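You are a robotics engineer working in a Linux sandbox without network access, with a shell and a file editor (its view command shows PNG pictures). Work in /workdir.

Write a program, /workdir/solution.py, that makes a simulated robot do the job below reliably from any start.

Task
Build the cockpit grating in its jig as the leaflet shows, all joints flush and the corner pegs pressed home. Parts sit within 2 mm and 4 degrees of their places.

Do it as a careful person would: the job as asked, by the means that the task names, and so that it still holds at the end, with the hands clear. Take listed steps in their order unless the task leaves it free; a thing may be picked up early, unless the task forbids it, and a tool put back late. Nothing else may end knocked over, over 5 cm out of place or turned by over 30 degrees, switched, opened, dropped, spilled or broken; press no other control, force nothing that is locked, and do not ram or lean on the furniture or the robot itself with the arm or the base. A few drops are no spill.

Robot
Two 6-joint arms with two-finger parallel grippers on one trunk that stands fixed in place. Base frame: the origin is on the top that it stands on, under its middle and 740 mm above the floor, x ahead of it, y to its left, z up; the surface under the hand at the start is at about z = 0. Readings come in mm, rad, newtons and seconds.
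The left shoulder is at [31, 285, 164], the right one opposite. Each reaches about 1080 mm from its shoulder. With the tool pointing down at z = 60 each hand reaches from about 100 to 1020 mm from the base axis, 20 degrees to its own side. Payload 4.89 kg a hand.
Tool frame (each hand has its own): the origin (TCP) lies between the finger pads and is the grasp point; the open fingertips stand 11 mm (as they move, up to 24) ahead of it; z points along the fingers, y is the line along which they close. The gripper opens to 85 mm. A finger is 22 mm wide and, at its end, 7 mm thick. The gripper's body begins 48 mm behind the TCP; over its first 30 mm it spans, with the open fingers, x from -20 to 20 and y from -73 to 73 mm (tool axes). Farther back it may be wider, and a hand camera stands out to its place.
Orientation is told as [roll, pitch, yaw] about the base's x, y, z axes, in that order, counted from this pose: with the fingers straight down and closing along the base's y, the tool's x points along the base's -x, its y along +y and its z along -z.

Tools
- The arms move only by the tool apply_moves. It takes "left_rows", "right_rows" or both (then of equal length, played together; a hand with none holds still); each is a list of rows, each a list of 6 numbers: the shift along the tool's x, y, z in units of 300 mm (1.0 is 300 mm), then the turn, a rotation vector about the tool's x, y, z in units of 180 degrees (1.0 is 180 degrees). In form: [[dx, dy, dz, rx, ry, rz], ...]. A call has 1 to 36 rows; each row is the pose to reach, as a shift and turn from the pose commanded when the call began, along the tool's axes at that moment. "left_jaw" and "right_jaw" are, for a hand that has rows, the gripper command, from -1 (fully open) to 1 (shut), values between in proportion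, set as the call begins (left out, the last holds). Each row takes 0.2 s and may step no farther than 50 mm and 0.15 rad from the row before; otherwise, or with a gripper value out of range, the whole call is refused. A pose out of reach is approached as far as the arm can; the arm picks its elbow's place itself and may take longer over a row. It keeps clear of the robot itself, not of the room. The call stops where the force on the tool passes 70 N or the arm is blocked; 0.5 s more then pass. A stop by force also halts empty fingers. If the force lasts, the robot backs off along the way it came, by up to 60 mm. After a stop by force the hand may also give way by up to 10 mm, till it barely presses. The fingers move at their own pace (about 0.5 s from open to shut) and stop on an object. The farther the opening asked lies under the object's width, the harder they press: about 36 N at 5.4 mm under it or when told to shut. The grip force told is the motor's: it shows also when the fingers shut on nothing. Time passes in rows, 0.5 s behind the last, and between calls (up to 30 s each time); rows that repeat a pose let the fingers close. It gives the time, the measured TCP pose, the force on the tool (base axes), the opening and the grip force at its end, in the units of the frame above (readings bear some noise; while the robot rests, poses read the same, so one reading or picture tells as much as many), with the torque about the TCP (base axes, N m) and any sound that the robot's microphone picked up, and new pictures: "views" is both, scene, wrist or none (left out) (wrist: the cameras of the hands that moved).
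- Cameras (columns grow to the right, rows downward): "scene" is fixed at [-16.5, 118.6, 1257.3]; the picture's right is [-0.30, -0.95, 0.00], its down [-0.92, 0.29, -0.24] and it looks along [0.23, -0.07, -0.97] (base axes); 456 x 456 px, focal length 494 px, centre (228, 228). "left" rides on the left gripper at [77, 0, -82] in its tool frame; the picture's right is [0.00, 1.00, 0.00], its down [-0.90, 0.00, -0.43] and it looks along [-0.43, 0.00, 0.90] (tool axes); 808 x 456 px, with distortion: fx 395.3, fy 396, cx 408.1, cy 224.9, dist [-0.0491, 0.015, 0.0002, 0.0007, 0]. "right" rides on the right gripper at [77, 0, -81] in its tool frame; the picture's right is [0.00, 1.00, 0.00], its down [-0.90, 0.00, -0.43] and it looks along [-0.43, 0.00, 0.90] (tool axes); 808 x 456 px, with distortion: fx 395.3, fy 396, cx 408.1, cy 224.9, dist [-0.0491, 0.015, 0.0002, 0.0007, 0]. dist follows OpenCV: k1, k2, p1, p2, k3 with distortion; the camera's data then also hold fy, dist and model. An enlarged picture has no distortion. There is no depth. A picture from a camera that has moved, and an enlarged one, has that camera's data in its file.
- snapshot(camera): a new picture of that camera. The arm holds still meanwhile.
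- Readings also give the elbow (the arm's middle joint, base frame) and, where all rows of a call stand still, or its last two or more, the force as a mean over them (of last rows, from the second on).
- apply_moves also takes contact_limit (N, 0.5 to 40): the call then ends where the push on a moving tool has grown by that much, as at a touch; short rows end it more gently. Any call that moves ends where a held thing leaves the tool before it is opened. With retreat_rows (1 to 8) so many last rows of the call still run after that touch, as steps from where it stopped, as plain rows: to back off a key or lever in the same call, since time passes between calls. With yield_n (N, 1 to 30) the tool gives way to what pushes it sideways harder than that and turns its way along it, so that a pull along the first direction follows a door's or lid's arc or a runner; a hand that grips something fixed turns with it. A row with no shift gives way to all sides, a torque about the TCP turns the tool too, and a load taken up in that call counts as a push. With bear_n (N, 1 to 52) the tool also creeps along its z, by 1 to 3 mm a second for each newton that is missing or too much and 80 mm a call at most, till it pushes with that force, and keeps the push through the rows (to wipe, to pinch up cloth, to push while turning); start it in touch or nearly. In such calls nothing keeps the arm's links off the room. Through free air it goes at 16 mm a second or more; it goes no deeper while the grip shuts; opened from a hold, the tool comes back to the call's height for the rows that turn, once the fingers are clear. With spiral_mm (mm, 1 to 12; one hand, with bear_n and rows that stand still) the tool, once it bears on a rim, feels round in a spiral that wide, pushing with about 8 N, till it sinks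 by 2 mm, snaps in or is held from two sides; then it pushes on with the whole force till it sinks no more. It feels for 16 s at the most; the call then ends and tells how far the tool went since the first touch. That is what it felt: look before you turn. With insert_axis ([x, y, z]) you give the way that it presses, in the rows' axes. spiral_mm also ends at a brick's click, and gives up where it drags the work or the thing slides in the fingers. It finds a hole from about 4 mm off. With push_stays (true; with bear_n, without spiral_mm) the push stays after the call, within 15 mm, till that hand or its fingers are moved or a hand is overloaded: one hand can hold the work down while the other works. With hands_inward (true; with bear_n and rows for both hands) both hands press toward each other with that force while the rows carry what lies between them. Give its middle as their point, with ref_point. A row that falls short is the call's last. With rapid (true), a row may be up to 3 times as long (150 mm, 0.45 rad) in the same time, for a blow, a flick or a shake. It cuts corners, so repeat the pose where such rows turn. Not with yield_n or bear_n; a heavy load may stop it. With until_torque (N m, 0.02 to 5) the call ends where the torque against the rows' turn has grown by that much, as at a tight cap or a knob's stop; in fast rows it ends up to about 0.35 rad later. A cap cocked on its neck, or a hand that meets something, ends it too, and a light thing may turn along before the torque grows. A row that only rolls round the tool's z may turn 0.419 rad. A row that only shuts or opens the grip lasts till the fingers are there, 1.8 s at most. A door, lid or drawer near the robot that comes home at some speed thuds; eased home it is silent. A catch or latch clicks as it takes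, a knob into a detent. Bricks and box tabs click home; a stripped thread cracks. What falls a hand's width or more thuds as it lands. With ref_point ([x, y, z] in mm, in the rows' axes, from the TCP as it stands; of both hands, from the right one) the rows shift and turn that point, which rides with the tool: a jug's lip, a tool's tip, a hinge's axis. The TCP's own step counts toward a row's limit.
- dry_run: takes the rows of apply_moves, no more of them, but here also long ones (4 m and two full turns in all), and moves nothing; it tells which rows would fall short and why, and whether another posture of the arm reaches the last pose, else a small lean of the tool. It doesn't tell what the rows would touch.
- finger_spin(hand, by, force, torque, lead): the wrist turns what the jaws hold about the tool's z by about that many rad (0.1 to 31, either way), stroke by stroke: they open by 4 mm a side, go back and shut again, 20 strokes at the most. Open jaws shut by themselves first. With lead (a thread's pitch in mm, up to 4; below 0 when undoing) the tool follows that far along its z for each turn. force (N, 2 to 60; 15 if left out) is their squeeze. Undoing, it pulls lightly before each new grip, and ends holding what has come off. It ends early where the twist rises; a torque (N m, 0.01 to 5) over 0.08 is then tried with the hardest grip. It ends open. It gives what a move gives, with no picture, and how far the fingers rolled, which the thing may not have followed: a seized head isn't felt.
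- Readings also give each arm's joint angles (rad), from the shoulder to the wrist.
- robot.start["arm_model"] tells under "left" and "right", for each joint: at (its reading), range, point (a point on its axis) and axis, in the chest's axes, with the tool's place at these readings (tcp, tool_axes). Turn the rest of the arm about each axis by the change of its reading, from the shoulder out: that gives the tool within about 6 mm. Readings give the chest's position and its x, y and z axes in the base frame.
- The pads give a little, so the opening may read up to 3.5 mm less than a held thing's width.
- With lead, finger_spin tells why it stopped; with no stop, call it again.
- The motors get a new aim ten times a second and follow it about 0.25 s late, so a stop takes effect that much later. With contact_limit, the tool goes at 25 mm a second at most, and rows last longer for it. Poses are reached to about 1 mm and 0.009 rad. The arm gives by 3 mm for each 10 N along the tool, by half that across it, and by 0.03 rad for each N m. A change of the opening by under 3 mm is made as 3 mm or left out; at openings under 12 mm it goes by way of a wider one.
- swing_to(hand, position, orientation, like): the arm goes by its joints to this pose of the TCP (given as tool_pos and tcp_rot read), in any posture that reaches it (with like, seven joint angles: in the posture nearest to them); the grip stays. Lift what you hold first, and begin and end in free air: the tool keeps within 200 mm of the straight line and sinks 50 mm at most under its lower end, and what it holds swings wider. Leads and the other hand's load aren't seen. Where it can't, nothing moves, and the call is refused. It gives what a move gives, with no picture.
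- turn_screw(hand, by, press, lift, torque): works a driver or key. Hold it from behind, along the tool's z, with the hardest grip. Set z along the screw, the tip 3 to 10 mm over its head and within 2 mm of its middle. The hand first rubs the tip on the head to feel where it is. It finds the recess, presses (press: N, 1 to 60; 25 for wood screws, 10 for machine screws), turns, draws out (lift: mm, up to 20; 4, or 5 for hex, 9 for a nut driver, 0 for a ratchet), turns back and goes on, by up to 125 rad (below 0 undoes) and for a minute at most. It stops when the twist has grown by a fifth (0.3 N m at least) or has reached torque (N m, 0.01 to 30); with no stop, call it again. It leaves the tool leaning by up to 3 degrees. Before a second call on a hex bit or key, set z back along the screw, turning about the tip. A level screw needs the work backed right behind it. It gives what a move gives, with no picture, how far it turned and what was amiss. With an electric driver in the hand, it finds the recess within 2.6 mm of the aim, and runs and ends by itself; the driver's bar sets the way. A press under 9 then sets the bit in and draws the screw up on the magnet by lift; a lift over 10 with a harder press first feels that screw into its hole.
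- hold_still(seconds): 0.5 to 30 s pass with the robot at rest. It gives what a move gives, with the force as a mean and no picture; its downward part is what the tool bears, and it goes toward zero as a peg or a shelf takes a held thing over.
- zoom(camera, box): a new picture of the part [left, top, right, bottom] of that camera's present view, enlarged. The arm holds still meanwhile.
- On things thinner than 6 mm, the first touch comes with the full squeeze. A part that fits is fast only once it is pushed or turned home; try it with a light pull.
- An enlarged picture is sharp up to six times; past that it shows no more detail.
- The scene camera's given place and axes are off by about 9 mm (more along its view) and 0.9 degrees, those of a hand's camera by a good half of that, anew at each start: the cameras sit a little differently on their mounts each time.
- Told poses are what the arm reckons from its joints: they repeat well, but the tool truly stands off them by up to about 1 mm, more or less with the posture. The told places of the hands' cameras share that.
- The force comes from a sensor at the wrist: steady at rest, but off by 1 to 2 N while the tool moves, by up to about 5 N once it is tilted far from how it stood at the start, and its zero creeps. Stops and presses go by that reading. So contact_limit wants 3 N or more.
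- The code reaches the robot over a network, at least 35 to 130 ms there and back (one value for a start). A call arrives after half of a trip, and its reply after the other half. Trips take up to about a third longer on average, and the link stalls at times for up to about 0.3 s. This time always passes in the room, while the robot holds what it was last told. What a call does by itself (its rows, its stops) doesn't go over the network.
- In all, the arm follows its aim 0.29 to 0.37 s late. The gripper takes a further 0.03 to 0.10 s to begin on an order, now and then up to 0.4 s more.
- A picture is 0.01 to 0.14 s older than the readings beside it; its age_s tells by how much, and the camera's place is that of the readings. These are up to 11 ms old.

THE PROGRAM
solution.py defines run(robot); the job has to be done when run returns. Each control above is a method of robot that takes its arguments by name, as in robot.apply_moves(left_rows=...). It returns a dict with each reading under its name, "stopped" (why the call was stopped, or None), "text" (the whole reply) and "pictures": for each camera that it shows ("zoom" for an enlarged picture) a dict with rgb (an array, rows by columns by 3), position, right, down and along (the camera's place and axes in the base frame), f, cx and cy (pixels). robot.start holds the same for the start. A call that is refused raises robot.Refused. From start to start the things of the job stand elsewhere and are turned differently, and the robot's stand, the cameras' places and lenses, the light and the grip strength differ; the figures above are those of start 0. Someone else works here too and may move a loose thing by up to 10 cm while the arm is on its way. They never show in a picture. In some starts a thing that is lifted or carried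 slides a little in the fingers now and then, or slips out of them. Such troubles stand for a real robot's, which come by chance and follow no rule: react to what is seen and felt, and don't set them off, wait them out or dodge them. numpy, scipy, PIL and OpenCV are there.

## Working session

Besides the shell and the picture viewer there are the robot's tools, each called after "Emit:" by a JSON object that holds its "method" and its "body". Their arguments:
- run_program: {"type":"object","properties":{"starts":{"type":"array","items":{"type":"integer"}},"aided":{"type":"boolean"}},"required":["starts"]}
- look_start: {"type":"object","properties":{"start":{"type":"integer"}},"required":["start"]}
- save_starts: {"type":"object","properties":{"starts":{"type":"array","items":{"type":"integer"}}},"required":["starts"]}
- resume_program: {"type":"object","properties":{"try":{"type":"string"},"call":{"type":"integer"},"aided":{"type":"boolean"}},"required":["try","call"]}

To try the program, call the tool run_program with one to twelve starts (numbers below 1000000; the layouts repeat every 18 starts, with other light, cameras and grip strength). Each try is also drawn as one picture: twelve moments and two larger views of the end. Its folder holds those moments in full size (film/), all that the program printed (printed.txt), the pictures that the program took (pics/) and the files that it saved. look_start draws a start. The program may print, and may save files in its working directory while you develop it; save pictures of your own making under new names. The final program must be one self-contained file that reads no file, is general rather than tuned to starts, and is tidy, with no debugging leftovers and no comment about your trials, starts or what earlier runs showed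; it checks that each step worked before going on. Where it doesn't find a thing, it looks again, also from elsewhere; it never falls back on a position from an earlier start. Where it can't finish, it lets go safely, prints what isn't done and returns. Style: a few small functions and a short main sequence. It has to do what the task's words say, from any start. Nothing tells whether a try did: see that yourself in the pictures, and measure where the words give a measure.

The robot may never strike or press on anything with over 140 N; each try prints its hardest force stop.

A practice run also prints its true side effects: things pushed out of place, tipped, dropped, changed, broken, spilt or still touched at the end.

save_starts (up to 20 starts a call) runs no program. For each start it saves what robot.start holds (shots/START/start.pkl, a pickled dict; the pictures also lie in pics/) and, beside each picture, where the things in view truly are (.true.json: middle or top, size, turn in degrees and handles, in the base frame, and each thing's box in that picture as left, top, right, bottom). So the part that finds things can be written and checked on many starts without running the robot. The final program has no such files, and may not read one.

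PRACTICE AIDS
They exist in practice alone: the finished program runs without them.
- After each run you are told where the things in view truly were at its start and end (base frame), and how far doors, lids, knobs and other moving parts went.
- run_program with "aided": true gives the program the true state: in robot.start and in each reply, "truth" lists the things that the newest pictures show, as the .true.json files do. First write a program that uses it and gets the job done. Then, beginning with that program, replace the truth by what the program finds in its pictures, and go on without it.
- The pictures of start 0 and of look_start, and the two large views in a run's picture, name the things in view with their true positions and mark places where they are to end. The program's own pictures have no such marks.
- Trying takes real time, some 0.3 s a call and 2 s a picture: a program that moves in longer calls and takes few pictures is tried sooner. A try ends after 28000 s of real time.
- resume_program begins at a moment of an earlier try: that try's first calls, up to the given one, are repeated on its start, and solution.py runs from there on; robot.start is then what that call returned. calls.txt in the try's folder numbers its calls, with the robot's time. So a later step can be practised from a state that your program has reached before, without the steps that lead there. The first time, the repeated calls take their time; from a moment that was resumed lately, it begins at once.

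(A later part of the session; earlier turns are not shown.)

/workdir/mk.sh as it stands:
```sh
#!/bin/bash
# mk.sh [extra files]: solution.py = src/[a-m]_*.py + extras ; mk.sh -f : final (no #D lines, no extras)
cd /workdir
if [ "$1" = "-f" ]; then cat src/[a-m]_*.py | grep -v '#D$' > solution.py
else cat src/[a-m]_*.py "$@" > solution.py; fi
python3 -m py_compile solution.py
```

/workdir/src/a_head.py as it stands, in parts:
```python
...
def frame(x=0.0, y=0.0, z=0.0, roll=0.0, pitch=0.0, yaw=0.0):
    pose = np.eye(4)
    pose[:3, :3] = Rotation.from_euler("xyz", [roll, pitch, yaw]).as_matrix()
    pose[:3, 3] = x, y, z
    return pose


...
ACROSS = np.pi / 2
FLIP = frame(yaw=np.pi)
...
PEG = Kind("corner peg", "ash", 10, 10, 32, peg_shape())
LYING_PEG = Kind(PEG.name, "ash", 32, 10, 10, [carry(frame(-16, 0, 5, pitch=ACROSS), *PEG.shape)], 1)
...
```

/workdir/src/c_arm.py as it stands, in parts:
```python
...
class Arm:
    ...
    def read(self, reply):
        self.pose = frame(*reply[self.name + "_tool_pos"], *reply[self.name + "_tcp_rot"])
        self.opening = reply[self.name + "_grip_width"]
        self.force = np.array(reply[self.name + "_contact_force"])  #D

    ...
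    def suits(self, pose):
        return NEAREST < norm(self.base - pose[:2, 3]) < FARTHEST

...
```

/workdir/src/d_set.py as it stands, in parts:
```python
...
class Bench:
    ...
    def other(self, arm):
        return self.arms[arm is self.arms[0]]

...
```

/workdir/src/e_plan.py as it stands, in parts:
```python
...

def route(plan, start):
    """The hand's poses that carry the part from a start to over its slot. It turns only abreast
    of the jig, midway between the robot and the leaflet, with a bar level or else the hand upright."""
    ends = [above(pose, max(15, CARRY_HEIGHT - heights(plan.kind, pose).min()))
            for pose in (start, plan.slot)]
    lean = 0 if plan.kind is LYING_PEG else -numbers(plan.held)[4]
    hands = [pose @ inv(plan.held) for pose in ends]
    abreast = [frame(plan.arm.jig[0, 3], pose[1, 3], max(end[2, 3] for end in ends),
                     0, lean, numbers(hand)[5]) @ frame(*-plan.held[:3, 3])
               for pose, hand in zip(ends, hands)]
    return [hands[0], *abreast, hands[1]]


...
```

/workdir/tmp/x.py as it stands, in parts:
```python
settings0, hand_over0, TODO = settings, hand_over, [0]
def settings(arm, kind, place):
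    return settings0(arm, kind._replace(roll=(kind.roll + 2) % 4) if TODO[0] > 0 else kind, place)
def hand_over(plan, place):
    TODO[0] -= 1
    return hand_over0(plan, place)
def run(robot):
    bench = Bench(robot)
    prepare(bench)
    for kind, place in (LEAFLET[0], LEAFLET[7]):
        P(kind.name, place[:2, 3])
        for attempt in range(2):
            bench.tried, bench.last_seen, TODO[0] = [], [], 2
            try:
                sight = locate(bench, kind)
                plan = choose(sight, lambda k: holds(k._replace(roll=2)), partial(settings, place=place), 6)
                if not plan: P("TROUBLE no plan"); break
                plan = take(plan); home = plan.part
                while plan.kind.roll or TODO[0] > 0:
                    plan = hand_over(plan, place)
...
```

Emit:
{"method": "run_program", "body": {"starts": [3,4,7,12,15,9]}}

```text
start 3: the program ran to its end; ended at 591 s after 258 calls; force stops 0; side effects: none; picture: runs/051_start3/film.png
truly, at the start (base frame, mm): long frame rail middle [310.0, 446.0, 10.0], turned 9.0 degrees; long frame rail middle [275.0, 527.0, 10.0], turned -1.0 degrees; long batten middle [392.0, 577.0, 10.0], turned -3.0 degrees; long batten middle [394.0, 634.0, 10.0], turned -3.0 degrees; long batten middle [257.0, 777.0, 10.0], turned -4.0 degrees; short frame rail middle [168.0, 237.0, 10.0], turned 77.0 degrees; short frame rail middle [351.0, 49.0, 10.0], turned -4.0 degrees; short batten middle [352.0, -46.0, 10.0], turned 4.0 degrees; ash batten middle [179.0, -197.0, 10.0], turned 6.0 degrees; short batten middle [257.0, -97.0, 10.0], turned -173.0 degrees; ash batten middle [264.0, -150.0, 10.0], turned 0.0 degrees; short batten middle [476.0, -209.0, 10.0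], turned 170.0 degrees; corner peg middle [425.0, -100.0, 5.0], turned -101.0 degrees; corner peg middle [505.0, -155.0, 5.0], turned -72.0 degrees; corner peg middle [213.0, 83.0, 5.0], turned -137.0 degrees; corner peg middle [559.0, -153.0, 5.0], turned -80.0 degrees
truly, at the end (base frame, mm): long frame rail middle [375.0, 451.0, 10.0], turned 17.0 degrees; long frame rail middle [480.0, 250.0, 25.0], turned -90.0 degrees; long batten middle [392.0, 577.0, 10.0], turned -3.0 degrees; long batten middle [394.0, 634.0, 10.0], turned -3.0 degrees; long batten middle [257.0, 777.0, 10.0], turned -4.0 degrees; short frame rail middle [168.0, 237.0, 10.0], turned 77.0 degrees; short frame rail middle [351.0, 49.0, 10.0], turned -4.0 degrees; short batten middle [352.0, -46.0, 10.0], turned 4.0 degrees; ash batten middle [179.0, -197.0, 10.0], turned 6.0 degrees; short batten middle [257.0, -97.0, 10.0], turned -173.0 degrees; ash batten middle [264.0, -150.0, 10.0], turned 0.0 degrees; short batten middle [395.0, 326.0, 30.0], turned -174.0 degrees; corner peg middle [425.0, -100.0, 5.0], turned -101.0 degrees; corner peg middle [505.0, -155.0, 5.0], turned -72.0 degrees; corner peg middle [213.0, 83.0, 5.0], turned -137.0 degrees; corner peg middle [559.0, -153.0, 5.0], turned -80.0 degrees
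real 293 pics 38

start 4: the program ran to its end; ended at 630 s after 301 calls; force stops 0; side effects: none; picture: runs/051_start4/film.png
truly, at the start (base frame, mm): long frame rail middle [381.0, 59.0, 10.0], turned 9.0 degrees; long frame rail middle [427.0, 222.0, 10.0], turned 4.0 degrees; long batten middle [332.0, 143.0, 10.0], turned -5.0 degrees; long batten middle [374.0, 347.0, 10.0], turned 6.0 degrees; long batten middle [400.0, 279.0, 10.0], turned 3.0 degrees; short frame rail middle [190.0, -69.0, 10.0], turned -142.0 degrees; short frame rail middle [130.0, -258.0, 10.0], turned -170.0 degrees; short batten middle [287.0, -352.0, 10.0], turned -22.0 degrees; ash batten middle [317.0, -465.0, 10.0], turned 12.0 degrees; short batten middle [561.0, -327.0, 10.0], turned 95.0 degrees; ash batten middle [253.0, -549.0, 10.0], turned -4.0 degrees; short batten middle [207.0, -671.0, 10.0], turned 11.0 degrees; corner peg middle [455.0, -328.0, 5.0], turned 135.0 degrees; corner peg middle [454.0, -440.0, 5.0], turned 12.0 degrees; corner peg middle [437.0, -372.0, 5.0], turned -93.0 degrees; corner peg middle [330.0, -610.0, 5.0], turned 67.0 degrees
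truly, at the end (base frame, mm): long frame rail middle [392.0, 151.0, 10.0], turned 176.0 degrees; long frame rail middle [495.0, 217.0, 10.0], turned -13.0 degrees; long batten middle [334.0, 186.0, 10.0], turned -7.0 degrees; long batten middle [374.0, 347.0, 10.0], turned 6.0 degrees; long batten middle [399.0, 289.0, 10.0], turned 0.0 degrees; short frame rail middle [190.0, -69.0, 10.0], turned -142.0 degrees; short frame rail middle [130.0, -258.0, 10.0], turned -170.0 degrees; short batten middle [335.0, 102.0, 9.0], turned 1.0 degrees; ash batten middle [317.0, -465.0, 10.0], turned 12.0 degrees; short batten middle [561.0, -327.0, 10.0], turned 95.0 degrees; ash batten middle [253.0, -549.0, 10.0], turned -4.0 degrees; short batten middle [208.0, -671.0, 10.0], turned 12.0 degrees; corner peg middle [455.0, -328.0, 5.0], turned 135.0 degrees; corner peg middle [454.0, -440.0, 5.0], turned 12.0 degrees; corner peg middle [437.0, -372.0, 5.0], turned -93.0 degrees; leaflet middle [716.0, -209.0, 133.0], turned -93.0 degrees
real 302 pics 51

start 7: the program ran to its end; ended at 559 s after 262 calls; force stops 0; side effects: none; picture: runs/051_start7/film.png
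truly, at the start (base frame, mm): long frame rail middle [383.0, 607.0, 10.0], turned -6.0 degrees; long batten middle [429.0, 407.0, 10.0], turned 173.0 degrees; corner peg middle [500.0, 87.0, 5.0], turned -127.0 degrees; corner peg middle [465.0, -74.0, 5.0], turned -96.0 degrees; corner peg middle [540.0, -238.0, 5.0], turned 17.0 degrees; corner peg middle [510.0, 19.0, 5.0], turned 30.0 degrees; leaflet middle [647.0, 63.0, 133.0], turned -91.0 degrees; bar clamp middle [670.0, 630.0, 15.0], turned 86.0 degrees
truly, at the end (base frame, mm): long frame rail middle [465.0, -131.0, 29.0], turned 178.0 degrees; short frame rail middle [260.0, -104.0, 10.0], turned 1.0 degrees; short batten middle [458.0, -127.0, 53.0], turned -1.0 degrees; ash batten middle [285.0, -426.0, 10.0], turned -28.0 degrees; short batten middle [260.0, -248.0, 10.0], turned 1.0 degrees; ash batten middle [280.0, -301.0, 10.0], turned 5.0 degrees; short batten middle [280.0, -343.0, 10.0], turned 0.0 degrees; corner peg middle [465.0, -74.0, 5.0], turned -96.0 degrees
real 267 pics 42

start 12: the program ran to its end; ended at 569 s after 261 calls; force stops 0; side effects: none; picture: runs/051_start12/film.png
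truly, at the start (base frame, mm): long frame rail middle [336.0, 233.0, 10.0], turned -3.0 degrees; long frame rail middle [337.0, 296.0, 10.0], turned 0.0 degrees; long batten middle [360.0, 353.0, 10.0], turned 0.0 degrees; long batten middle [423.0, 415.0, 10.0], turned -180.0 degrees; long batten middle [398.0, 574.0, 10.0], turned 53.0 degrees; short frame rail middle [181.0, 42.0, 10.0], turned 102.0 degrees; short frame rail middle [288.0, -124.0, 10.0], turned -2.0 degrees; short batten middle [254.0, -183.0, 10.0], turned -6.0 degrees; ash batten middle [228.0, -269.0, 10.0], turned 26.0 degrees; short batten middle [502.0, -299.0, 10.0], turned 83.0 degrees; ash batten middle [291.0, -388.0, 10.0], turned -3.0 degrees; short batten middle [367.0, -516.0, 10.0], turned 172.0 degrees; corner peg middle [485.0, -66.0, 5.0], turned -50.0 degrees; corner peg middle [480.0, 112.0, 5.0], turned 138.0 degrees; corner peg middle [468.0, -11.0, 5.0], turned -169.0 degrees; leaflet middle [636.0, 158.0, 133.0], turned -86.0 degrees
truly, at the end (base frame, mm): long frame rail middle [337.0, 232.0, 10.0], turned -3.0 degrees; long frame rail middle [467.0, -173.0, 29.0], turned 2.0 degrees; long batten middle [360.0, 353.0, 10.0], turned 0.0 degrees; long batten middle [398.0, 574.0, 10.0], turned 53.0 degrees; short frame rail middle [181.0, 42.0, 10.0], turned 102.0 degrees; short frame rail middle [288.0, -124.0, 10.0], turned -2.0 degrees; short batten middle [458.0, -180.0, 53.0], turned 0.0 degrees; ash batten middle [228.0, -269.0, 10.0], turned 26.0 degrees; short batten middle [455.0, -180.0, 72.0], turned 179.0 degrees; ash batten middle [291.0, -388.0, 10.0], turned -3.0 degrees; short batten middle [367.0, -516.0, 10.0], turned 172.0 degrees; corner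 peg middle [485.0, -66.0, 5.0], turned -50.0 degrees; corner peg middle [480.0, 112.0, 5.0], turned 138.0 degrees; corner peg middle [468.0, -11.0, 5.0], turned -169.0 degrees; corner peg middle [209.0, -444.0, 5.0], turned -29.0 degrees; leaflet middle [636.0, 158.0, 133.0], turned -86.0 degrees
real 276 pics 39

start 15: the program ran to its end; ended at 435 s after 218 calls; force stops 0; side effects: none; picture: runs/051_start15/film.png
truly, at the start (base frame, mm): long frame rail middle [376.0, 203.0, 10.0], turned -4.0 degrees; long frame rail middle [325.0, 272.0, 10.0], turned -4.0 degrees; long batten middle [333.0, 334.0, 10.0], turned -180.0 degrees; long batten middle [370.0, 371.0, 10.0], turned 0.0 degrees; long batten middle [355.0, 512.0, 10.0], turned 132.0 degrees; short frame rail middle [192.0, 18.0, 10.0], turned -69.0 degrees; short frame rail middle [255.0, -178.0, 10.0], turned 0.0 degrees; short batten middle [264.0, -225.0, 10.0], turned 4.0 degrees; ash batten middle [336.0, -294.0, 10.0], turned 11.0 degrees; short batten middle [330.0, -350.0, 10.0], turned 0.0 degrees; ash batten middle [293.0, -415.0, 10.0], turned 2.0 degrees; short batten middle [384.0, -554.0, 10.0], turned -10.0 degrees; corner peg middle [555.0, -13.0, 5.0], turned 45.0 degrees; corner peg middle [557.0, -223.0, 5.0], turned -39.0 degrees; corner peg middle [528.0, -137.0, 5.0], turned -61.0 degrees; leaflet middle [704.0, -15.0, 133.0], turned -91.0 degrees
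truly, at the end (base frame, mm): long frame rail middle [376.0, 204.0, 10.0], turned -4.0 degrees; long frame rail middle [325.0, 272.0, 10.0], turned -4.0 degrees; long batten middle [333.0, 334.0, 10.0], turned -180.0 degrees; long batten middle [370.0, 371.0, 10.0], turned 0.0 degrees; long batten middle [355.0, 512.0, 10.0], turned 132.0 degrees; short frame rail middle [192.0, 18.0, 10.0], turned -69.0 degrees; short frame rail middle [255.0, -178.0, 10.0], turned 0.0 degrees; short batten middle [266.0, -226.0, 10.0], turned 3.0 degrees; ash batten middle [336.0, -294.0, 10.0], turned 11.0 degrees; short batten middle [330.0, -350.0, 10.0], turned 0.0 degrees; ash batten middle [293.0, -415.0, 10.0], turned 2.0 degrees; short batten middle [385.0, -555.0, 10.0], turned -11.0 degrees; corner peg middle [555.0, -13.0, 5.0], turned 45.0 degrees; corner peg middle [557.0, -223.0, 5.0], turned -39.0 degrees; corner peg middle [528.0, -137.0, 5.0], turned -61.0 degrees; corner peg middle [548.0, -323.0, 5.0], turned -132.0 degrees
real 209 pics 37

start 9: the program ran to its end; ended at 401 s after 209 calls; force stops 0; side effects: none; picture: runs/051_start9/film.png
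truly, at the start (base frame, mm): long frame rail middle [345.0, 138.0, 10.0], turned 12.0 degrees; long frame rail middle [325.0, 220.0, 10.0], turned -1.0 degrees; long batten middle [383.0, 276.0, 10.0], turned -3.0 degrees; long batten middle [272.0, 347.0, 10.0], turned 6.0 degrees; long batten middle [347.0, 465.0, 10.0], turned 179.0 degrees; short frame rail middle [230.0, -84.0, 10.0], turned -71.0 degrees; short frame rail middle [257.0, -244.0, 10.0], turned -4.0 degrees; short batten middle [336.0, -293.0, 10.0], turned -1.0 degrees; ash batten middle [345.0, -350.0, 10.0], turned 0.0 degrees; short batten middle [353.0, -401.0, 10.0], turned -1.0 degrees; ash batten middle [311.0, -447.0, 10.0], turned 178.0 degrees; short batten middle [304.0, -535.0, 10.0], turned 8.0 degrees; corner peg middle [478.0, -557.0, 5.0], turned 138.0 degrees; corner peg middle [607.0, -236.0, 5.0], turned -153.0 degrees; corner peg middle [646.0, -314.0, 5.0], turned 23.0 degrees; leaflet middle [717.0, 7.0, 133.0], turned -89.0 degrees
truly, at the end (base frame, mm): long frame rail middle [466.0, 180.0, 14.0], turned -180.0 degrees; long frame rail middle [323.0, 223.0, 10.0], turned -3.0 degrees; long batten middle [383.0, 276.0, 10.0], turned -3.0 degrees; long batten middle [272.0, 347.0, 10.0], turned 6.0 degrees; long batten middle [347.0, 465.0, 10.0], turned 179.0 degrees; short frame rail middle [230.0, -84.0, 10.0], turned -71.0 degrees; short frame rail middle [257.0, -244.0, 10.0], turned -4.0 degrees; short batten middle [336.0, -293.0, 10.0], turned -1.0 degrees; ash batten middle [345.0, -350.0, 10.0], turned 0.0 degrees; short batten middle [354.0, -400.0, 10.0], turned -1.0 degrees; ash batten middle [311.0, -447.0, 10.0], turned 178.0 degrees; short batten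 middle [305.0, -535.0, 10.0], turned 8.0 degrees; corner peg middle [478.0, -557.0, 5.0], turned 138.0 degrees; corner peg middle [607.0, -236.0, 5.0], turned -153.0 degrees; corner peg middle [646.0, -314.0, 5.0], turned 23.0 degrees; leaflet middle [717.0, 7.0, 133.0], turned -89.0 degrees
real 191 pics 37
```

```bash
cd /workdir && for s in 3 4 7 12 15 9; do echo == $s; sed -n '/^long/,$p' runs/051_start$s/dbg.txt | grep -E '^(long|short| meet|TROUBLE|  dry| held| plan)' | awk '/^ held/{h++; if(h%7!=1) next} {print}' | uniq | cut -c1-170 | head -24; done
```

```text
== 3
long frame rail [  0. -85.]
  dry left  row 3, 4 (row 3: the arm would meet the robot's body; short by 20.0 mm and 0.052 rad; no clear posture reaches the last po
 plan left [ 309.9  445.     0.     0.     0.  -170.8] [-71.   0.   0.] doubt 0.0 slot [324.   29.2 120.3 -45.    0.    0. ]
TROUBLE STOP [ 466.7  436.1  143.7   -0.2   -0.1 -176.3] [] stopped in row 7 (left hand): the held thing left the tool; the commanded pose i
 held [ 466.7  436.1  143.7   -0.2   -0.1 -176.3] [375.2 109.8 143.9   0.    0.   73.3] ["left joints allow a turn about the tool's z of: [5.76, -0.175]", 'stopped in row
TROUBLE the left arm was held up: stopped in row 7 (left hand): the held thing left the tool; the commanded pose is now the measured one
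  dry left  row 3, 4 (row 3: the arm would meet the robot's body; short by 11.0 mm and 0.017 rad; no clear posture reaches the last po
 plan left [275.2 525.6   0.    0.    0.  178.7] [-71.   0.   0.] doubt 0.0 slot [324.   29.2 120.3 -45.    0.    0. ]
 meet [324.4  28.6 134.2 -44.6   0.   -0.1] [467.6  -0.7 137.7 -45.3   0.1 179.9] [-2.6 -0.6 -1. ]
 meet [324.2 -16.2 141.4  45.2  -0.1  -0.1] [ 468.9   13.2  140.3   44.6    0.5 -179.3] [ 1.7 -2.2  3.3]
 meet [466.1  29.9 135.3  45.    0.  179.9] [319.8  -0.3 136.   44.9  -2.    1. ] [-2.3 -1.3 -1.2]
 meet [465.5 -16.7 141.7 -45.2   0.1 179.9] [320.9  11.3 139.1 -45.    0.9   1.2] [ 1.6 -2.4  3.3]
short batten [80.  0.]
 plan right [ 477.4 -208.7    0.     0.     0.   -10.4] [-31.   0.   0.] doubt 0.0 slot [364.  -17.3 126.9  45.    0.    0. ]
 meet [364.3 -17.2 141.4  44.8   0.2   0.1] [ 454.8   21.6  139.6   45.3   -0.5 -179.7] [ 2.1 -2.7  3.2]
 meet [335.   34.2 141.1 -45.    0.2   0.1] [ 457.5   -4.2  143.1  -45.     0.3 -179.6] [-2.4 -1.3 -0.7]
 meet [455.1 -17.3 142.3 -45.2   0.1 179.9] [334.3  21.1 141.6 -44.8   0.6   0.6] [ 2.  -2.2  3.1]
 meet [ 454.4   34.4  141.2   45.2    0.1 -179.9] [335.5  -4.4 142.1  44.8  -0.4   0.3] [-2.2 -1.1 -0.1]
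  dry right : row 3, 4 (row 3: joint 3 at its end (1 is at the shoulder); short by 27.0 mm and 0.122 rad; no clear posture reaches the 
== 4
long frame rail [  0. -85.]
 plan left [427.5 221.5   0.    0.    0.    3.9] [-71.   0.   0.] doubt 0.0 slot [324.  110.7 120.3 -45.    0.    0. ]
 meet [324.4 111.4 136.1 -45.1   0.3  -0.2] [465.1  81.5 138.2 -44.8  -0.3 179.2] [-0.7 -3.6  1.1]
 held [ 442.8  156.9  208.6   42.9   -0.3 -171.1] [ 464.3  138.1  200.    44.5   -0.2 -178.7] ['left hand out of reach, approached as far as the arm can: row 23 (row 23: 
TROUBLE the left arm was held up: out of reach
 plan left [381.6  59.2   0.    0.    0.    8.8] [-71.   0.   0.] doubt 0.17 slot [324.  110.7 120.3 -45.    0.    0. ]
 meet [324.9 110.8 135.4 -44.8  -0.2  -0.2] [465.8  80.5 138.1 -45.1  -0.7 178.7] [-0.1 -3.   1.1]
 held [ 442.   160.1  208.3   42.6    0.6 -170.6] [ 465.4  138.8  200.    44.7    0.6 -178.9] ['left hand out of reach, approached as far as the arm can: row 23 (row 23: 
TROUBLE the left arm was held up: out of reach
TROUBLE STOP [324.3  86.  166.9   7.6   0.1   0. ] [] stopped in row 8 (right hand): the held thing left the tool; the commanded pose 
 held [324.3  86.  166.9   7.6   0.1   0. ] [398.3  14.7 167.1   0.    0.   92.5] ["right joints allow a turn about the tool's z of: [2.094, -3.84]", 'stopped in row 8 (r
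short batten [80.  0.]
  dry right : row 11, 12 (row 11: joint 3 at its end (1 is at the shoulder); short by 88.0 mm and 0.07 rad; no clear posture reaches th
  dry right : row 12, 13 (row 12: joint 3 at its end (1 is at the shoulder); short by 108.0 mm and 0.087 rad; no clear posture reaches 
  dry right : row 11, 12 (row 11: joint 3 at its end (1 is at the shoulder); short by 50.0 mm and 0.035 rad; no clear posture reaches t
  dry right : row 12, 13 (row 12: joint 3 at its end (1 is at the shoulder); short by 115.0 mm and 0.105 rad; no clear posture reaches 
  dry right : row 11, 12 (row 11: joint 3 at its end (1 is at the shoulder); short by 11.0 mm and 0.017 rad; no clear posture reaches t
  dry right : row 2, 3, 4 (row 2: joint 3 at its end (1 is at the shoulder); short by 76.0 mm and 0.262 rad; no clear posture reaches t
  dry right : row 2, 3, 4 (row 2: joint 3 at its end (1 is at the shoulder); short by 14.0 mm and 0.07 rad; no clear posture reaches th
  dry right : row 11, 12 (row 11: joint 3 at its end (1 is at the shoulder); short by 4.0 mm and 0.0 rad; another posture of the arm re
  dry right : row 11, 12 (row 11: joint 3 at its end (1 is at the shoulder); short by 43.0 mm and 0.035 rad; no clear posture reaches t
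  dry right : row 2, 3 (row 2: joint 3 at its end (1 is at the shoulder); short by 148.0 mm and 0.471 rad; no clear posture reaches the
  dry right : row 3, 4, 5 (row 3: joint 3 at its end (1 is at the shoulder); short by 35.0 mm and 0.122 rad; no clear posture reaches t
  dry right : row 4 (row 4: the arm would meet the robot's body; short by 76.0 mm and 0.0 rad; no clear posture reaches the last pose f
== 7
long frame rail [  0. -85.]
 plan left [382.6 608.6   0.    0.    0.   -5.5] [-71.   0.   0.] doubt 0.0 slot [ 324.  -118.3  120.3  -45.     0.     0. ]
 held [ 367.3 -273.   240.6  -38.2    0.2  145.4] [ 466.  -191.4  200.   -44.9    0.2  179.7] ['right hand out of reach, approached as far as the arm can: row 19 (row 19:
TROUBLE the right arm was held up: out of reach
  dry right : row 4, 5 (row 4: the arm would meet the other arm; short by 38.0 mm and 0.052 rad; no clear posture reaches the last pose
 plan right [ 73.9 241.7   0.    0.    0.   33.8] [-71.   0.   0.] doubt 0.14 slot [ 324.  -159.8  120.3   45.     0.     0. ]
 meet [ 323.2 -160.1  135.4   45.     0.    -0.3] [ 466.1 -130.8  140.1   44.8    0.3  179.5] [ 4.3  0.5 -0.8]
 held [ 383.5 -254.7  233.2  -39.2    0.2  151.4] [ 465.9 -185.5  200.   -44.7    0.5  179.8] ['right hand out of reach, approached as far as the arm can: row 20 (row 20:
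TROUBLE the right arm was held up: out of reach
short batten [80.  0.]
 plan right [ 299.  -197.9    0.     0.     0.     5.9] [-31.   0.   0.] doubt 0.0 slot [ 364.  -166.5  126.9   45.     0.     0. ]
 meet [ 364.7 -167.   142.8   45.2    0.2   -0.3] [ 455.5 -127.2  142.    44.8    0.3  179.3] [ 3.9  0.2 -0.8]
 held [ 361.7 -286.9  245.8  -37.     1.1  142.1] [ 454.8 -193.3  200.   -44.5    1.5 -179.2] ['right hand out of reach, approached as far as the arm can: row 18 (row 18:
TROUBLE the right arm was held up: out of reach
  dry right : row 4 (row 4: the arm would meet the robot's body; short by 94.0 mm and 0.0 rad; no clear posture reaches the last pose f
  dry right : row 4, 5, 6, 7 (row 4: the arm would meet the robot's body; short by 13.0 mm and 0.332 rad; another posture of the arm re
 plan left [ 279.5 -343.     0.     0.     0.     0. ] [-31.   0.   0.] doubt 0.0 slot [ 364.  -111.7  126.9  -45.     0.     0. ]
 held [ 361.7 -286.7  245.   -37.6    0.   141.5] [ 454.3 -194.2  200.   -44.8    0.   179.8] ['right hand out of reach, approached as far as the arm can: row 18 (row 18:
TROUBLE the right arm was held up: out of reach
  dry right : row 2, 3, 4, 5, 6, 7, 8, 9, 10, 11 (row 2: the arm would meet the other arm; short by 30.0 mm and 0.017 rad; no clear pos
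  dry right : row 2, 3, 4, 5, 6, 7, 8, 9, 10, 11 (row 2: the arm would meet the other arm; short by 30.0 mm and 0.0 rad; another postur
== 12
long frame rail [  0. -85.]
 plan left [335.6 233.    0.    0.    0.   -3.1] [-100.    0.    0.] doubt 0.01 slot [ 295.  -169.6  120.3  -45.     0.     0. ]
 held [ 382.1 -350.1  256.3  -35.7   -0.4  132. ] [ 466.5 -242.8  179.1  -45.    -0.2 -179.8] ['right hand out of reach, approached as far as the arm can: row 15 (row 15:
TROUBLE the right arm was held up: out of reach
  dry left  row 4 (row 4: the arm would meet the robot's body; short by 11.0 mm and 0.0 rad; no clear posture reaches the last pose fr
  dry left  row 7 (row 7: joint 6 at its end (1 is at the shoulder); short by 161.0 mm and 0.035 rad; another posture of the arm reach
 plan right [336.7 295.8   0.    0.    0.    0.1] [-71.   0.   0.] doubt 0.0 slot [ 324.  -211.5  120.3   45.     0.     0. ]
 meet [ 324.9 -211.4  136.7   44.7   -0.1   -0.2] [ 466.5 -175.6  138.9   45.2   -2.5 -175.4] [0.8 0.3 2.2]
 held [ 380.6 -345.5  257.   -35.5    1.8  133. ] [ 464.5 -237.   183.   -44.7    2.4 -179.1] ['right hand out of reach, approached as far as the arm can: row 15 (row 15:
TROUBLE the right arm was held up: out of reach
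short batten [80.  0.]
 plan right [ 253.1 -183.4    0.     0.     0.    -5.9] [-31.   0.   0.] doubt 0.0 slot [ 364.  -218.1  126.9   45.     0.     0. ]
 meet [ 364.6 -218.2  142.    44.7   -0.3   -0.1] [ 455.3 -178.7  141.9   45.5    0.8  179.8] [0.7 0.6 2.8]
 held [ 383.5 -356.4  257.3  -35.8    0.   130.7] [ 454.3 -247.2  183.5  -45.3    0.2 -179.9] ['right hand out of reach, approached as far as the arm can: row 15 (row 15:
TROUBLE the right arm was held up: out of reach
 plan right [ 502.2 -300.7    0.     0.     0.   -97.3] [-31.   0.   0.] doubt 1.56 slot [ 364.  -218.1  126.9   45.     0.     0. ]
 meet [ 363.8 -218.6  142.4   44.7    0.2   -0.2] [ 453.7 -180.2  140.3   45.7    0.3  178.8] [0.9 1.1 2.4]
 held [ 382.5 -352.7  255.9  -35.2    0.2  132. ] [ 453.7 -245.5  184.9  -44.7    0.4 -179.8] ['right hand out of reach, approached as far as the arm can: row 15 (row 15:
TROUBLE the right arm was held up: out of reach
  dry right : row 9, 10, 11 (row 9: the arm would meet the other arm; short by 115.0 mm and 0.122 rad; no clear posture reaches the las
  dry right : row 8, 9, 10 (row 8: the arm would meet the other arm; short by 55.0 mm and 0.07 rad; no clear posture reaches the last p
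== 15
long frame rail [  0. -85.]
 plan left [375.  203.6   0.    0.    0.   -4.2] [-71.   0.   0.] doubt 0.0 slot [ 324.  -218.7  120.3  -45.     0.     0. ]
 held [ 467.7 -267.2  155.6  -45.    -0.7   25.1] [ 467.1 -255.8  144.   -45.2   -0.7  117.8] ['right hand out of reach, approached as far as the arm can: row 10 (row 10:
TROUBLE the right arm was held up: out of reach
  dry left  row 4 (row 4: the arm would meet the robot's body; short by 9.0 mm and 0.0 rad; no clear posture reaches the last pose fro
  dry left  row 6, 7 (row 6: joint 6 at its end (1 is at the shoulder); short by 3.0 mm and 0.07 rad; another posture of the arm reach
 plan right [324.4 271.9   0.    0.    0.   -3.9] [-71.   0.   0.] doubt 0.0 slot [324.  219.6 120.3  45.    0.    0. ]
 held [466.7 266.7 157.2  45.3   0.5 -27.1] [ 466.3  255.8  146.2   45.2    0.3 -118.2] ['left hand out of reach, approached as far as the arm can: row 10 (row 10: the ar
TROUBLE the left arm was held up: out of reach
short batten [80.  0.]
 plan right [ 263.1 -226.1    0.     0.     0.     3.7] [-31.   0.   0.] doubt 0.0 slot [364.  212.9 126.9  45.    0.    0. ]
 held [ 388.   409.3  265.4   34.2   -2.6 -122.5] [ 453.   297.5  180.    45.1   -3.2 -177.6] ['left hand out of reach, approached as far as the arm can: row 14 (row 14: 
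TROUBLE the left arm was held up: out of reach
 plan right [ 383.6 -555.     0.     0.     0.   -10.1] [-31.   0.   0.] doubt 0.0 slot [364.  212.9 126.9  45.    0.    0. ]
 held [459.7 271.6 162.3  46.4   0.6  -3.1] [ 453.9  260.9  146.7   44.9   -1.5 -116.8] ['left hand out of reach, approached as far as the arm can: row 7 (row 7: the arm 
TROUBLE the left arm was held up: out of reach
 held [-74.6 810.1 433.1  -0.5   0.2  50. ] [-101.2  756.9  467.3    2.1    0.    54.5] ["left joints allow a turn about the tool's z of: [1.571, -4.363]"]
== 9
long frame rail [  0. -85.]
 plan left [325.5 220.8   0.    0.    0.   -1.1] [-71.   0.   0.] doubt 0.0 slot [324.  211.  120.3 -45.    0.    0. ]
TROUBLE STOP [294.8 222.4 118.   -0.2   0.   -0.8] [] stopped in row 4 (left hand): the held thing left the tool; the commanded pose i
 held [294.8 222.4 118.   -0.2   0.   -0.8] [324.  211.3 135.6 -45.    0.    0. ] ["left joints allow a turn about the tool's z of: [3.142, -2.793]", 'stopped in row 4 (l
TROUBLE the left arm was held up: stopped in row 4 (left hand): the held thing left the tool; the commanded pose is now the measured one
  dry left  row 10, 11, 12 (row 10: joint 6 at its end (1 is at the shoulder); short by 14.0 mm and 0.646 rad; another posture of the 
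 plan left [ 345.3  138.1    0.     0.     0.  -167.9] [-71.   0.   0.] doubt 0.0 slot [324.  211.  120.3 -45.    0.    0. ]
 meet [324.6 211.5 135.5 -45.3  -0.1  -0.3] [465.9 180.1 139.  -44.6   0.1 179.2] [ 0.6  0.6 -0.3]
 held [ 388.4  324.8  246.2   36.5   -0.7 -138.4] [ 465.5  239.6  180.5   44.6   -0.9 -178. ] ['left hand out of reach, approached as far as the arm can: row 1 (row 1: jo
TROUBLE the left arm was held up: out of reach
short batten [80.  0.]
 plan right [ 352.3 -400.7    0.     0.     0.    -1.3] [-31.   0.   0.] doubt 0.0 slot [364.  162.8 126.9  45.    0.    0. ]
 held [ 384.3  342.3  251.8   35.9    0.3 -134.1] [ 455.9  245.5  184.2   45.1    0.1 -179.8] ['left hand out of reach, approached as far as the arm can: row 1 (row 1: jo
TROUBLE the left arm was held up: out of reach
 plan right [ 302.8 -534.1    0.     0.     0.     8. ] [-31.   0.   0.] doubt 0.0 slot [364.  162.8 126.9  45.    0.    0. ]
 held [ 383.7  342.9  252.9   36.    -0.8 -133.3] [ 457.   246.6  180.6   45.3   -0.8 -178.7] ['left hand out of reach, approached as far as the arm can: row 1 (row 1: jo
TROUBLE the left arm was held up: out of reach
```

```bash
cd /workdir && python3 - <<'E'
s=open('/workdir/src/e_plan.py').read()
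a=s.index('def settings('); b=s.index('def route(')
s=s[:a]+'''def settings(arm, kind, place):
    """The poses to which an arm may bring a part: to its place in the jig, any way round, or,
    if it is on the wrong face, half tipped over to meet the other hand. For a peg they meet beside
    the jig, for a bar midway between the arms."""
    slot, (x, y) = arm.jig @ place, arm.jig[:2, 3]
    if not kind.roll:
        return [slot @ frame(yaw=turns * ACROSS) for turns in range(0, 4, 1 if kind is PEG else 2)]
    tipped = frame(z=90, roll=-arm.side * np.pi / 4)
    if kind is LYING_PEG:
        way = arm.side if arm.side * y < 30 else -arm.side
        meeting = frame(x, y + 240 * way) @ tipped @ frame(yaw=-arm.side * ACROSS)
        return [meeting] if arm.bench.other(arm).suits(slot) else []
    return [frame(arm.base[0] + 335) @ tipped @ turn
            for turn, quarters in ((np.eye(4), -arm.side), (FLIP, arm.side))
            if (kind.roll + quarters) % 4 != 2]


'''+s[b:]
open('/workdir/src/e_plan.py','w').write(s)
E
./mk.sh tmp/x.py src/dev.py
```

```text
(no output)
```

Emit:
{"method": "run_program", "body": {"starts": [4,7,12,15]}}

```text
start 4: the program ran to its end; ended at 601 s after 282 calls; force stops 0; side effects: none; picture: runs/052_start4/film.png
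truly, at the start (base frame, mm): long frame rail middle [381.0, 59.0, 10.0], turned 9.0 degrees; long frame rail middle [427.0, 222.0, 10.0], turned 4.0 degrees; long batten middle [332.0, 143.0, 10.0], turned -5.0 degrees; long batten middle [374.0, 347.0, 10.0], turned 6.0 degrees; long batten middle [400.0, 279.0, 10.0], turned 3.0 degrees; short frame rail middle [190.0, -69.0, 10.0], turned -142.0 degrees; short frame rail middle [130.0, -258.0, 10.0], turned -170.0 degrees; short batten middle [287.0, -352.0, 10.0], turned -22.0 degrees; ash batten middle [317.0, -465.0, 10.0], turned 12.0 degrees; short batten middle [561.0, -327.0, 10.0], turned 95.0 degrees; ash batten middle [253.0, -549.0, 10.0], turned -4.0 degrees; short batten middle [207.0, -671.0, 10.0], turned 11.0 degrees; corner peg middle [455.0, -328.0, 5.0], turned 135.0 degrees; corner peg middle [454.0, -440.0, 5.0], turned 12.0 degrees; corner peg middle [437.0, -372.0, 5.0], turned -93.0 degrees; corner peg middle [330.0, -610.0, 5.0], turned 67.0 degrees
truly, at the end (base frame, mm): long frame rail middle [381.0, 59.0, 10.0], turned 9.0 degrees; long frame rail middle [480.0, -150.0, 25.0], turned 90.0 degrees; long batten middle [332.0, 143.0, 10.0], turned -5.0 degrees; long batten middle [374.0, 347.0, 10.0], turned 6.0 degrees; long batten middle [400.0, 279.0, 10.0], turned 3.0 degrees; short frame rail middle [190.0, -69.0, 10.0], turned -142.0 degrees; short frame rail middle [130.0, -258.0, 10.0], turned -170.0 degrees; short batten middle [287.0, -352.0, 10.0], turned -22.0 degrees; ash batten middle [317.0, -465.0, 10.0], turned 12.0 degrees; short batten middle [561.0, -327.0, 10.0], turned 95.0 degrees; ash batten middle [253.0, -549.0, 10.0], turned -4.0 degrees; short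 batten middle [395.0, -71.0, 25.0], turned 1.0 degrees; corner peg middle [455.0, -328.0, 5.0], turned 135.0 degrees; corner peg middle [454.0, -440.0, 5.0], turned 12.0 degrees; corner peg middle [437.0, -372.0, 5.0], turned -93.0 degrees; corner peg middle [330.0, -610.0, 5.0], turned 67.0 degrees
real 280 pics 46

start 7: the program ran to its end; ended at 541 s after 244 calls; force stops 0; side effects: gr high is still touched; picture: runs/052_start7/film.png
truly, at the start (base frame, mm): long frame rail middle [383.0, 607.0, 10.0], turned -6.0 degrees; long batten middle [429.0, 407.0, 10.0], turned 173.0 degrees; corner peg middle [500.0, 87.0, 5.0], turned -127.0 degrees; corner peg middle [465.0, -74.0, 5.0], turned -96.0 degrees; corner peg middle [540.0, -238.0, 5.0], turned 17.0 degrees; corner peg middle [510.0, 19.0, 5.0], turned 30.0 degrees; leaflet middle [647.0, 63.0, 133.0], turned -91.0 degrees; bar clamp middle [670.0, 630.0, 15.0], turned 86.0 degrees
truly, at the end (base frame, mm): long frame rail middle [75.0, 241.0, 10.0], turned -146.0 degrees; long frame rail middle [430.0, 100.0, 25.0], turned 90.0 degrees; long batten middle [429.0, 407.0, 10.0], turned 173.0 degrees; long batten middle [322.0, 470.0, 10.0], turned -4.0 degrees; short frame rail middle [184.0, 27.0, 10.0], turned -82.0 degrees; short frame rail middle [260.0, -104.0, 10.0], turned 1.0 degrees; short batten middle [299.0, -199.0, 10.0], turned 6.0 degrees; ash batten middle [285.0, -426.0, 10.0], turned -28.0 degrees; short batten middle [260.0, -248.0, 10.0], turned 1.0 degrees; ash batten middle [280.0, -301.0, 10.0], turned 5.0 degrees; short batten middle [345.0, 182.0, 65.0], turned 0.0 degrees; corner peg middle [500.0, 87.0, 5.0], turned -127.0 degrees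; corner peg middle [465.0, -74.0, 5.0], turned -96.0 degrees; corner peg middle [540.0, -238.0, 5.0], turned 17.0 degrees; corner peg middle [510.0, 19.0, 5.0], turned 30.0 degrees; leaflet middle [647.0, 63.0, 133.0], turned -91.0 degrees
real 247 pics 37

start 12: the program ran to its end; ended at 518 s after 232 calls; force stops 0; side effects: none; picture: runs/052_start12/film.png
truly, at the start (base frame, mm): long frame rail middle [336.0, 233.0, 10.0], turned -3.0 degrees; long frame rail middle [337.0, 296.0, 10.0], turned 0.0 degrees; long batten middle [360.0, 353.0, 10.0], turned 0.0 degrees; long batten middle [423.0, 415.0, 10.0], turned -180.0 degrees; long batten middle [398.0, 574.0, 10.0], turned 53.0 degrees; short frame rail middle [181.0, 42.0, 10.0], turned 102.0 degrees; short frame rail middle [288.0, -124.0, 10.0], turned -2.0 degrees; short batten middle [254.0, -183.0, 10.0], turned -6.0 degrees; ash batten middle [228.0, -269.0, 10.0], turned 26.0 degrees; short batten middle [502.0, -299.0, 10.0], turned 83.0 degrees; ash batten middle [291.0, -388.0, 10.0], turned -3.0 degrees; short batten middle [367.0, -516.0, 10.0], turned 172.0 degrees; corner peg middle [485.0, -66.0, 5.0], turned -50.0 degrees; corner peg middle [480.0, 112.0, 5.0], turned 138.0 degrees; corner peg middle [468.0, -11.0, 5.0], turned -169.0 degrees; leaflet middle [636.0, 158.0, 133.0], turned -86.0 degrees
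truly, at the end (base frame, mm): long frame rail middle [336.0, 233.0, 10.0], turned -3.0 degrees; long frame rail middle [430.0, 50.0, 25.0], turned -90.0 degrees; long batten middle [360.0, 353.0, 10.0], turned 0.0 degrees; long batten middle [423.0, 415.0, 10.0], turned -180.0 degrees; long batten middle [398.0, 574.0, 10.0], turned 53.0 degrees; short frame rail middle [181.0, 42.0, 10.0], turned 102.0 degrees; short frame rail middle [288.0, -124.0, 10.0], turned -2.0 degrees; short batten middle [344.0, 123.0, 30.0], turned 3.0 degrees; ash batten middle [228.0, -269.0, 10.0], turned 26.0 degrees; short batten middle [502.0, -299.0, 10.0], turned 83.0 degrees; ash batten middle [291.0, -388.0, 10.0], turned -3.0 degrees; short batten middle [367.0, -516.0, 10.0], turned 172.0 degrees; corner peg middle [485.0, -66.0, 5.0], turned -50.0 degrees; corner peg middle [480.0, 112.0, 5.0], turned 138.0 degrees; corner peg middle [468.0, -11.0, 5.0], turned -169.0 degrees; corner peg middle [209.0, -444.0, 5.0], turned -29.0 degrees
real 239 pics 34

start 15: the program ran to its end; ended at 516 s after 230 calls; force stops 0; side effects: none; picture: runs/052_start15/film.png
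truly, at the start (base frame, mm): long frame rail middle [376.0, 203.0, 10.0], turned -4.0 degrees; long frame rail middle [325.0, 272.0, 10.0], turned -4.0 degrees; long batten middle [333.0, 334.0, 10.0], turned -180.0 degrees; long batten middle [370.0, 371.0, 10.0], turned 0.0 degrees; long batten middle [355.0, 512.0, 10.0], turned 132.0 degrees; short frame rail middle [192.0, 18.0, 10.0], turned -69.0 degrees; short frame rail middle [255.0, -178.0, 10.0], turned 0.0 degrees; short batten middle [264.0, -225.0, 10.0], turned 4.0 degrees; ash batten middle [336.0, -294.0, 10.0], turned 11.0 degrees; short batten middle [330.0, -350.0, 10.0], turned 0.0 degrees; ash batten middle [293.0, -415.0, 10.0], turned 2.0 degrees; short batten middle [384.0, -554.0, 10.0], turned -10.0 degrees; corner peg middle [555.0, -13.0, 5.0], turned 45.0 degrees; corner peg middle [557.0, -223.0, 5.0], turned -39.0 degrees; corner peg middle [528.0, -137.0, 5.0], turned -61.0 degrees; leaflet middle [704.0, -15.0, 133.0], turned -91.0 degrees
truly, at the end (base frame, mm): long frame rail middle [480.0, 0.0, 25.0], turned 90.0 degrees; long frame rail middle [325.0, 272.0, 10.0], turned -4.0 degrees; long batten middle [333.0, 334.0, 10.0], turned -180.0 degrees; long batten middle [370.0, 371.0, 10.0], turned 0.0 degrees; long batten middle [355.0, 512.0, 10.0], turned 132.0 degrees; short frame rail middle [192.0, 18.0, 10.0], turned -69.0 degrees; short frame rail middle [255.0, -178.0, 10.0], turned 0.0 degrees; short batten middle [264.0, -225.0, 10.0], turned 4.0 degrees; ash batten middle [336.0, -294.0, 10.0], turned 11.0 degrees; short batten middle [330.0, -350.0, 10.0], turned 0.0 degrees; ash batten middle [293.0, -415.0, 10.0], turned 2.0 degrees; short batten middle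 [394.0, 81.0, 33.0], turned -6.0 degrees; corner peg middle [555.0, -13.0, 5.0], turned 45.0 degrees; corner peg middle [557.0, -223.0, 5.0], turned -39.0 degrees; corner peg middle [528.0, -137.0, 5.0], turned -61.0 degrees; corner peg middle [548.0, -323.0, 5.0], turned -132.0 degrees
real 237 pics 34
```

```bash
cd /workdir && for s in 4 7 12 15; do echo == $s; sed -n '/^long/,$p' runs/052_start$s/dbg.txt | grep -E '^(long|short| meet|TROUBLE| held| laid| felt| press)' | awk '/^ held/{h++; if(h%7!=1) next} {print}' | uniq | cut -c1-150 | head -24; done
```

```text
== 4
long frame rail [  0. -85.]
 meet [324.5  20.8 125.6 -45.1   0.5  -0.2] [466.1  -9.4 127.7 -45.1  -0.7 179.2] [-0.6 -3.4  1.2]
 meet [324.2 -26.2 131.6  45.   -0.1   0. ] [ 468.9    4.5  129.7   45.     0.2 -178.9] [ 3.8 -2.  -0.8]
 meet [ 465.7   19.9  125.3   44.9    0.1 -179.9] [319.7  -8.4 127.2  45.   -0.5  -0.4] [ 0.1 -2.9  1. ]
 meet [465.7 -26.  131.9 -45.    0.2 179.8] [318.1   2.2 125.8 -44.7  -0.4   0.3] [ 4.1 -1.9 -0.3]
 laid [ 0.4 -0.1  5.7  0.3  0.   0.1]
 press -0.72
short batten [80.  0.]
 meet [363.9 -27.6 133.4  45.   -0.1   0. ] [ 455.3   11.4  132.6   45.     0.2 -179.7] [ 4.6 -1.9 -0.9]
 meet [335.5  25.2 131.1 -45.3   0.1   0. ] [456.9 -16.1 129.2 -44.8  -1.2 178.9] [ 0.2 -2.9  1.3]
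 meet [455.5 -27.  132.1 -44.8   0.2 179.8] [335.7  12.  131.  -45.3  -0.6  -0.2] [ 4.  -2.5 -0.8]
 meet [ 455.6   26.   130.7   45.1    0.  -180. ] [335.7 -10.3 133.2  44.7   1.   -1.1] [-1.1 -3.2  1.1]
== 7
long frame rail [  0. -85.]
 meet [325.1  20.5 123.9 -45.1  -0.2  -0.1] [465.2 -10.4 127.3 -44.7  -0.2 178.8] [ 0.5 -1.6  0.5]
 meet [324.6 -26.7 131.6  45.3   0.1   0.2] [467.    3.8 131.3  44.6   1.8 179.3] [ 4.3  0.8 -1. ]
 meet [465.8  20.2 125.5  45.    0.2 179.9] [320.1 -10.7 128.4  44.9   0.4  -0.3] [ 0.6 -1.5  0.6]
 meet [466.7 -26.3 131.6 -45.2   0.  180. ] [322.5   3.8 126.4 -45.   -0.6   0.1] [ 3.8  1.  -1.1]
 laid [-0.4 -0.3  2.3  0.1 -0.6  0. ]
 press -0.44
 press -0.34
short batten [80.  0.]
TROUBLE it is no longer where it was seen
 meet [365.1  26.6 132.6 -44.7   0.   -0.3] [453.5 -13.8 131.7 -45.    0.1 179.5] [ 0.4 -1.   0.2]
 meet [334.7 -25.5 130.2  45.1  -0.1   0.4] [453.7  14.9 131.9  44.9   0.7 179.8] [ 4.2  1.1 -0.2]
 meet [454.8  27.3 131.7  45.1   0.3 179.9] [333.6 -12.3 130.3  44.9   0.2  -0.6] [ 0.8 -1.2  0.5]
 meet [ 454.9  -26.1  130.4  -44.9    0.  -180. ] [333.1  12.8 131.4 -45.3   0.7   0.9] [ 4.4  0.8 -1.2]
== 12
long frame rail [  0. -85.]
 meet [323.7 -19.8 126.1  44.8  -0.2  -0. ] [ 466.2   10.3  130.9   45.3    0.3 -179.9] [1.1 0.9 2. ]
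 meet [324.3  25.7 131.5 -45.2  -0.1  -0.1] [467.   -8.9 131.4 -44.8  -0.3 177.8] [ 0.  -2.6  2.2]
 meet [ 466.1  -20.5  125.5  -45.     0.  -179.9] [322.8   9.2 128.  -45.1   0.7   1.6] [1.  0.9 2.3]
 meet [466.1  26.3 131.6  45.    0.  179.9] [321.4  -3.4 127.8  45.    0.8  -1.3] [-0.3 -2.5  2.1]
 laid [-0.1 -0.2  2.4 -0.3 -0.4  0.2]
 press -0.61
 press -0.41
short batten [80.  0.]
 meet [364.7 -27.1 131.   44.7   0.1   0.1] [ 456.    13.3  129.2   45.4    0.2 -179.8] [0.8 0.7 2.5]
 meet [335.2  25.8 130.8 -45.   -0.1  -0.3] [ 454.9  -13.9  132.7  -45.2    1.2 -179.6] [-0.2 -2.4  1.6]
 meet [ 455.   -27.4  132.4  -44.8    0.  -179.8] [333.5  13.4 131.8 -44.9   0.5   0.2] [0.9 0.9 2. ]
 meet [455.6  25.4 131.2  45.1  -0.2 179.9] [333.3 -13.8 133.5  45.    1.2  -1.2] [ 0.  -2.3  2.1]
== 15
long frame rail [  0. -85.]
 meet [323.9  20.  125.2 -44.9   0.1  -0.1] [465.8  -9.9 128.2 -45.2  -0.2 179.8] [2.  0.8 0.6]
 meet [324.4 -25.8 131.1  44.8  -0.1   0.1] [466.3   4.3 128.8  45.    0.5 180. ] [ 1.2 -1.3  0.8]
 meet [ 466.1   20.1  125.6   45.    -0.1 -179.9] [323.  -10.5 129.3  45.1   0.3  -0.3] [2.6 0.2 0.7]
 meet [465.7 -26.4 131.5 -45.   -0.1 179.8] [321.    2.8 126.9 -45.2   1.    1.1] [ 1.4 -1.1  0.8]
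 laid [-0.1 -0.7  7.  -0.  -0.   0.2]
 felt [ 0.9 -0.3  0.4  0.1 -1.2 -0.5]
 press -0.72
 press -0.62
short batten [80.  0.]
 meet [364.3 -26.4 131.6  44.9   0.   -0.1] [454.4  13.4 130.4  44.7   0.3 179.6] [ 1.  -1.1  1.1]
 meet [335.3  25.9 130.1 -45.2  -0.2  -0.1] [ 454.2  -14.   130.6  -45.1    0.6 -179.5] [2.4 0.5 1.1]
 meet [455.5 -27.5 132.5 -45.2  -0.1 179.8] [335.2  13.1 131.8 -44.8   0.5  -0.3] [ 1.1 -1.4  1. ]
 meet [455.1  25.7 130.8  45.1  -0.1 180. ] [332.5 -15.2 130.8  44.8   0.   -0.2] [2.4 0.  0.9]
```

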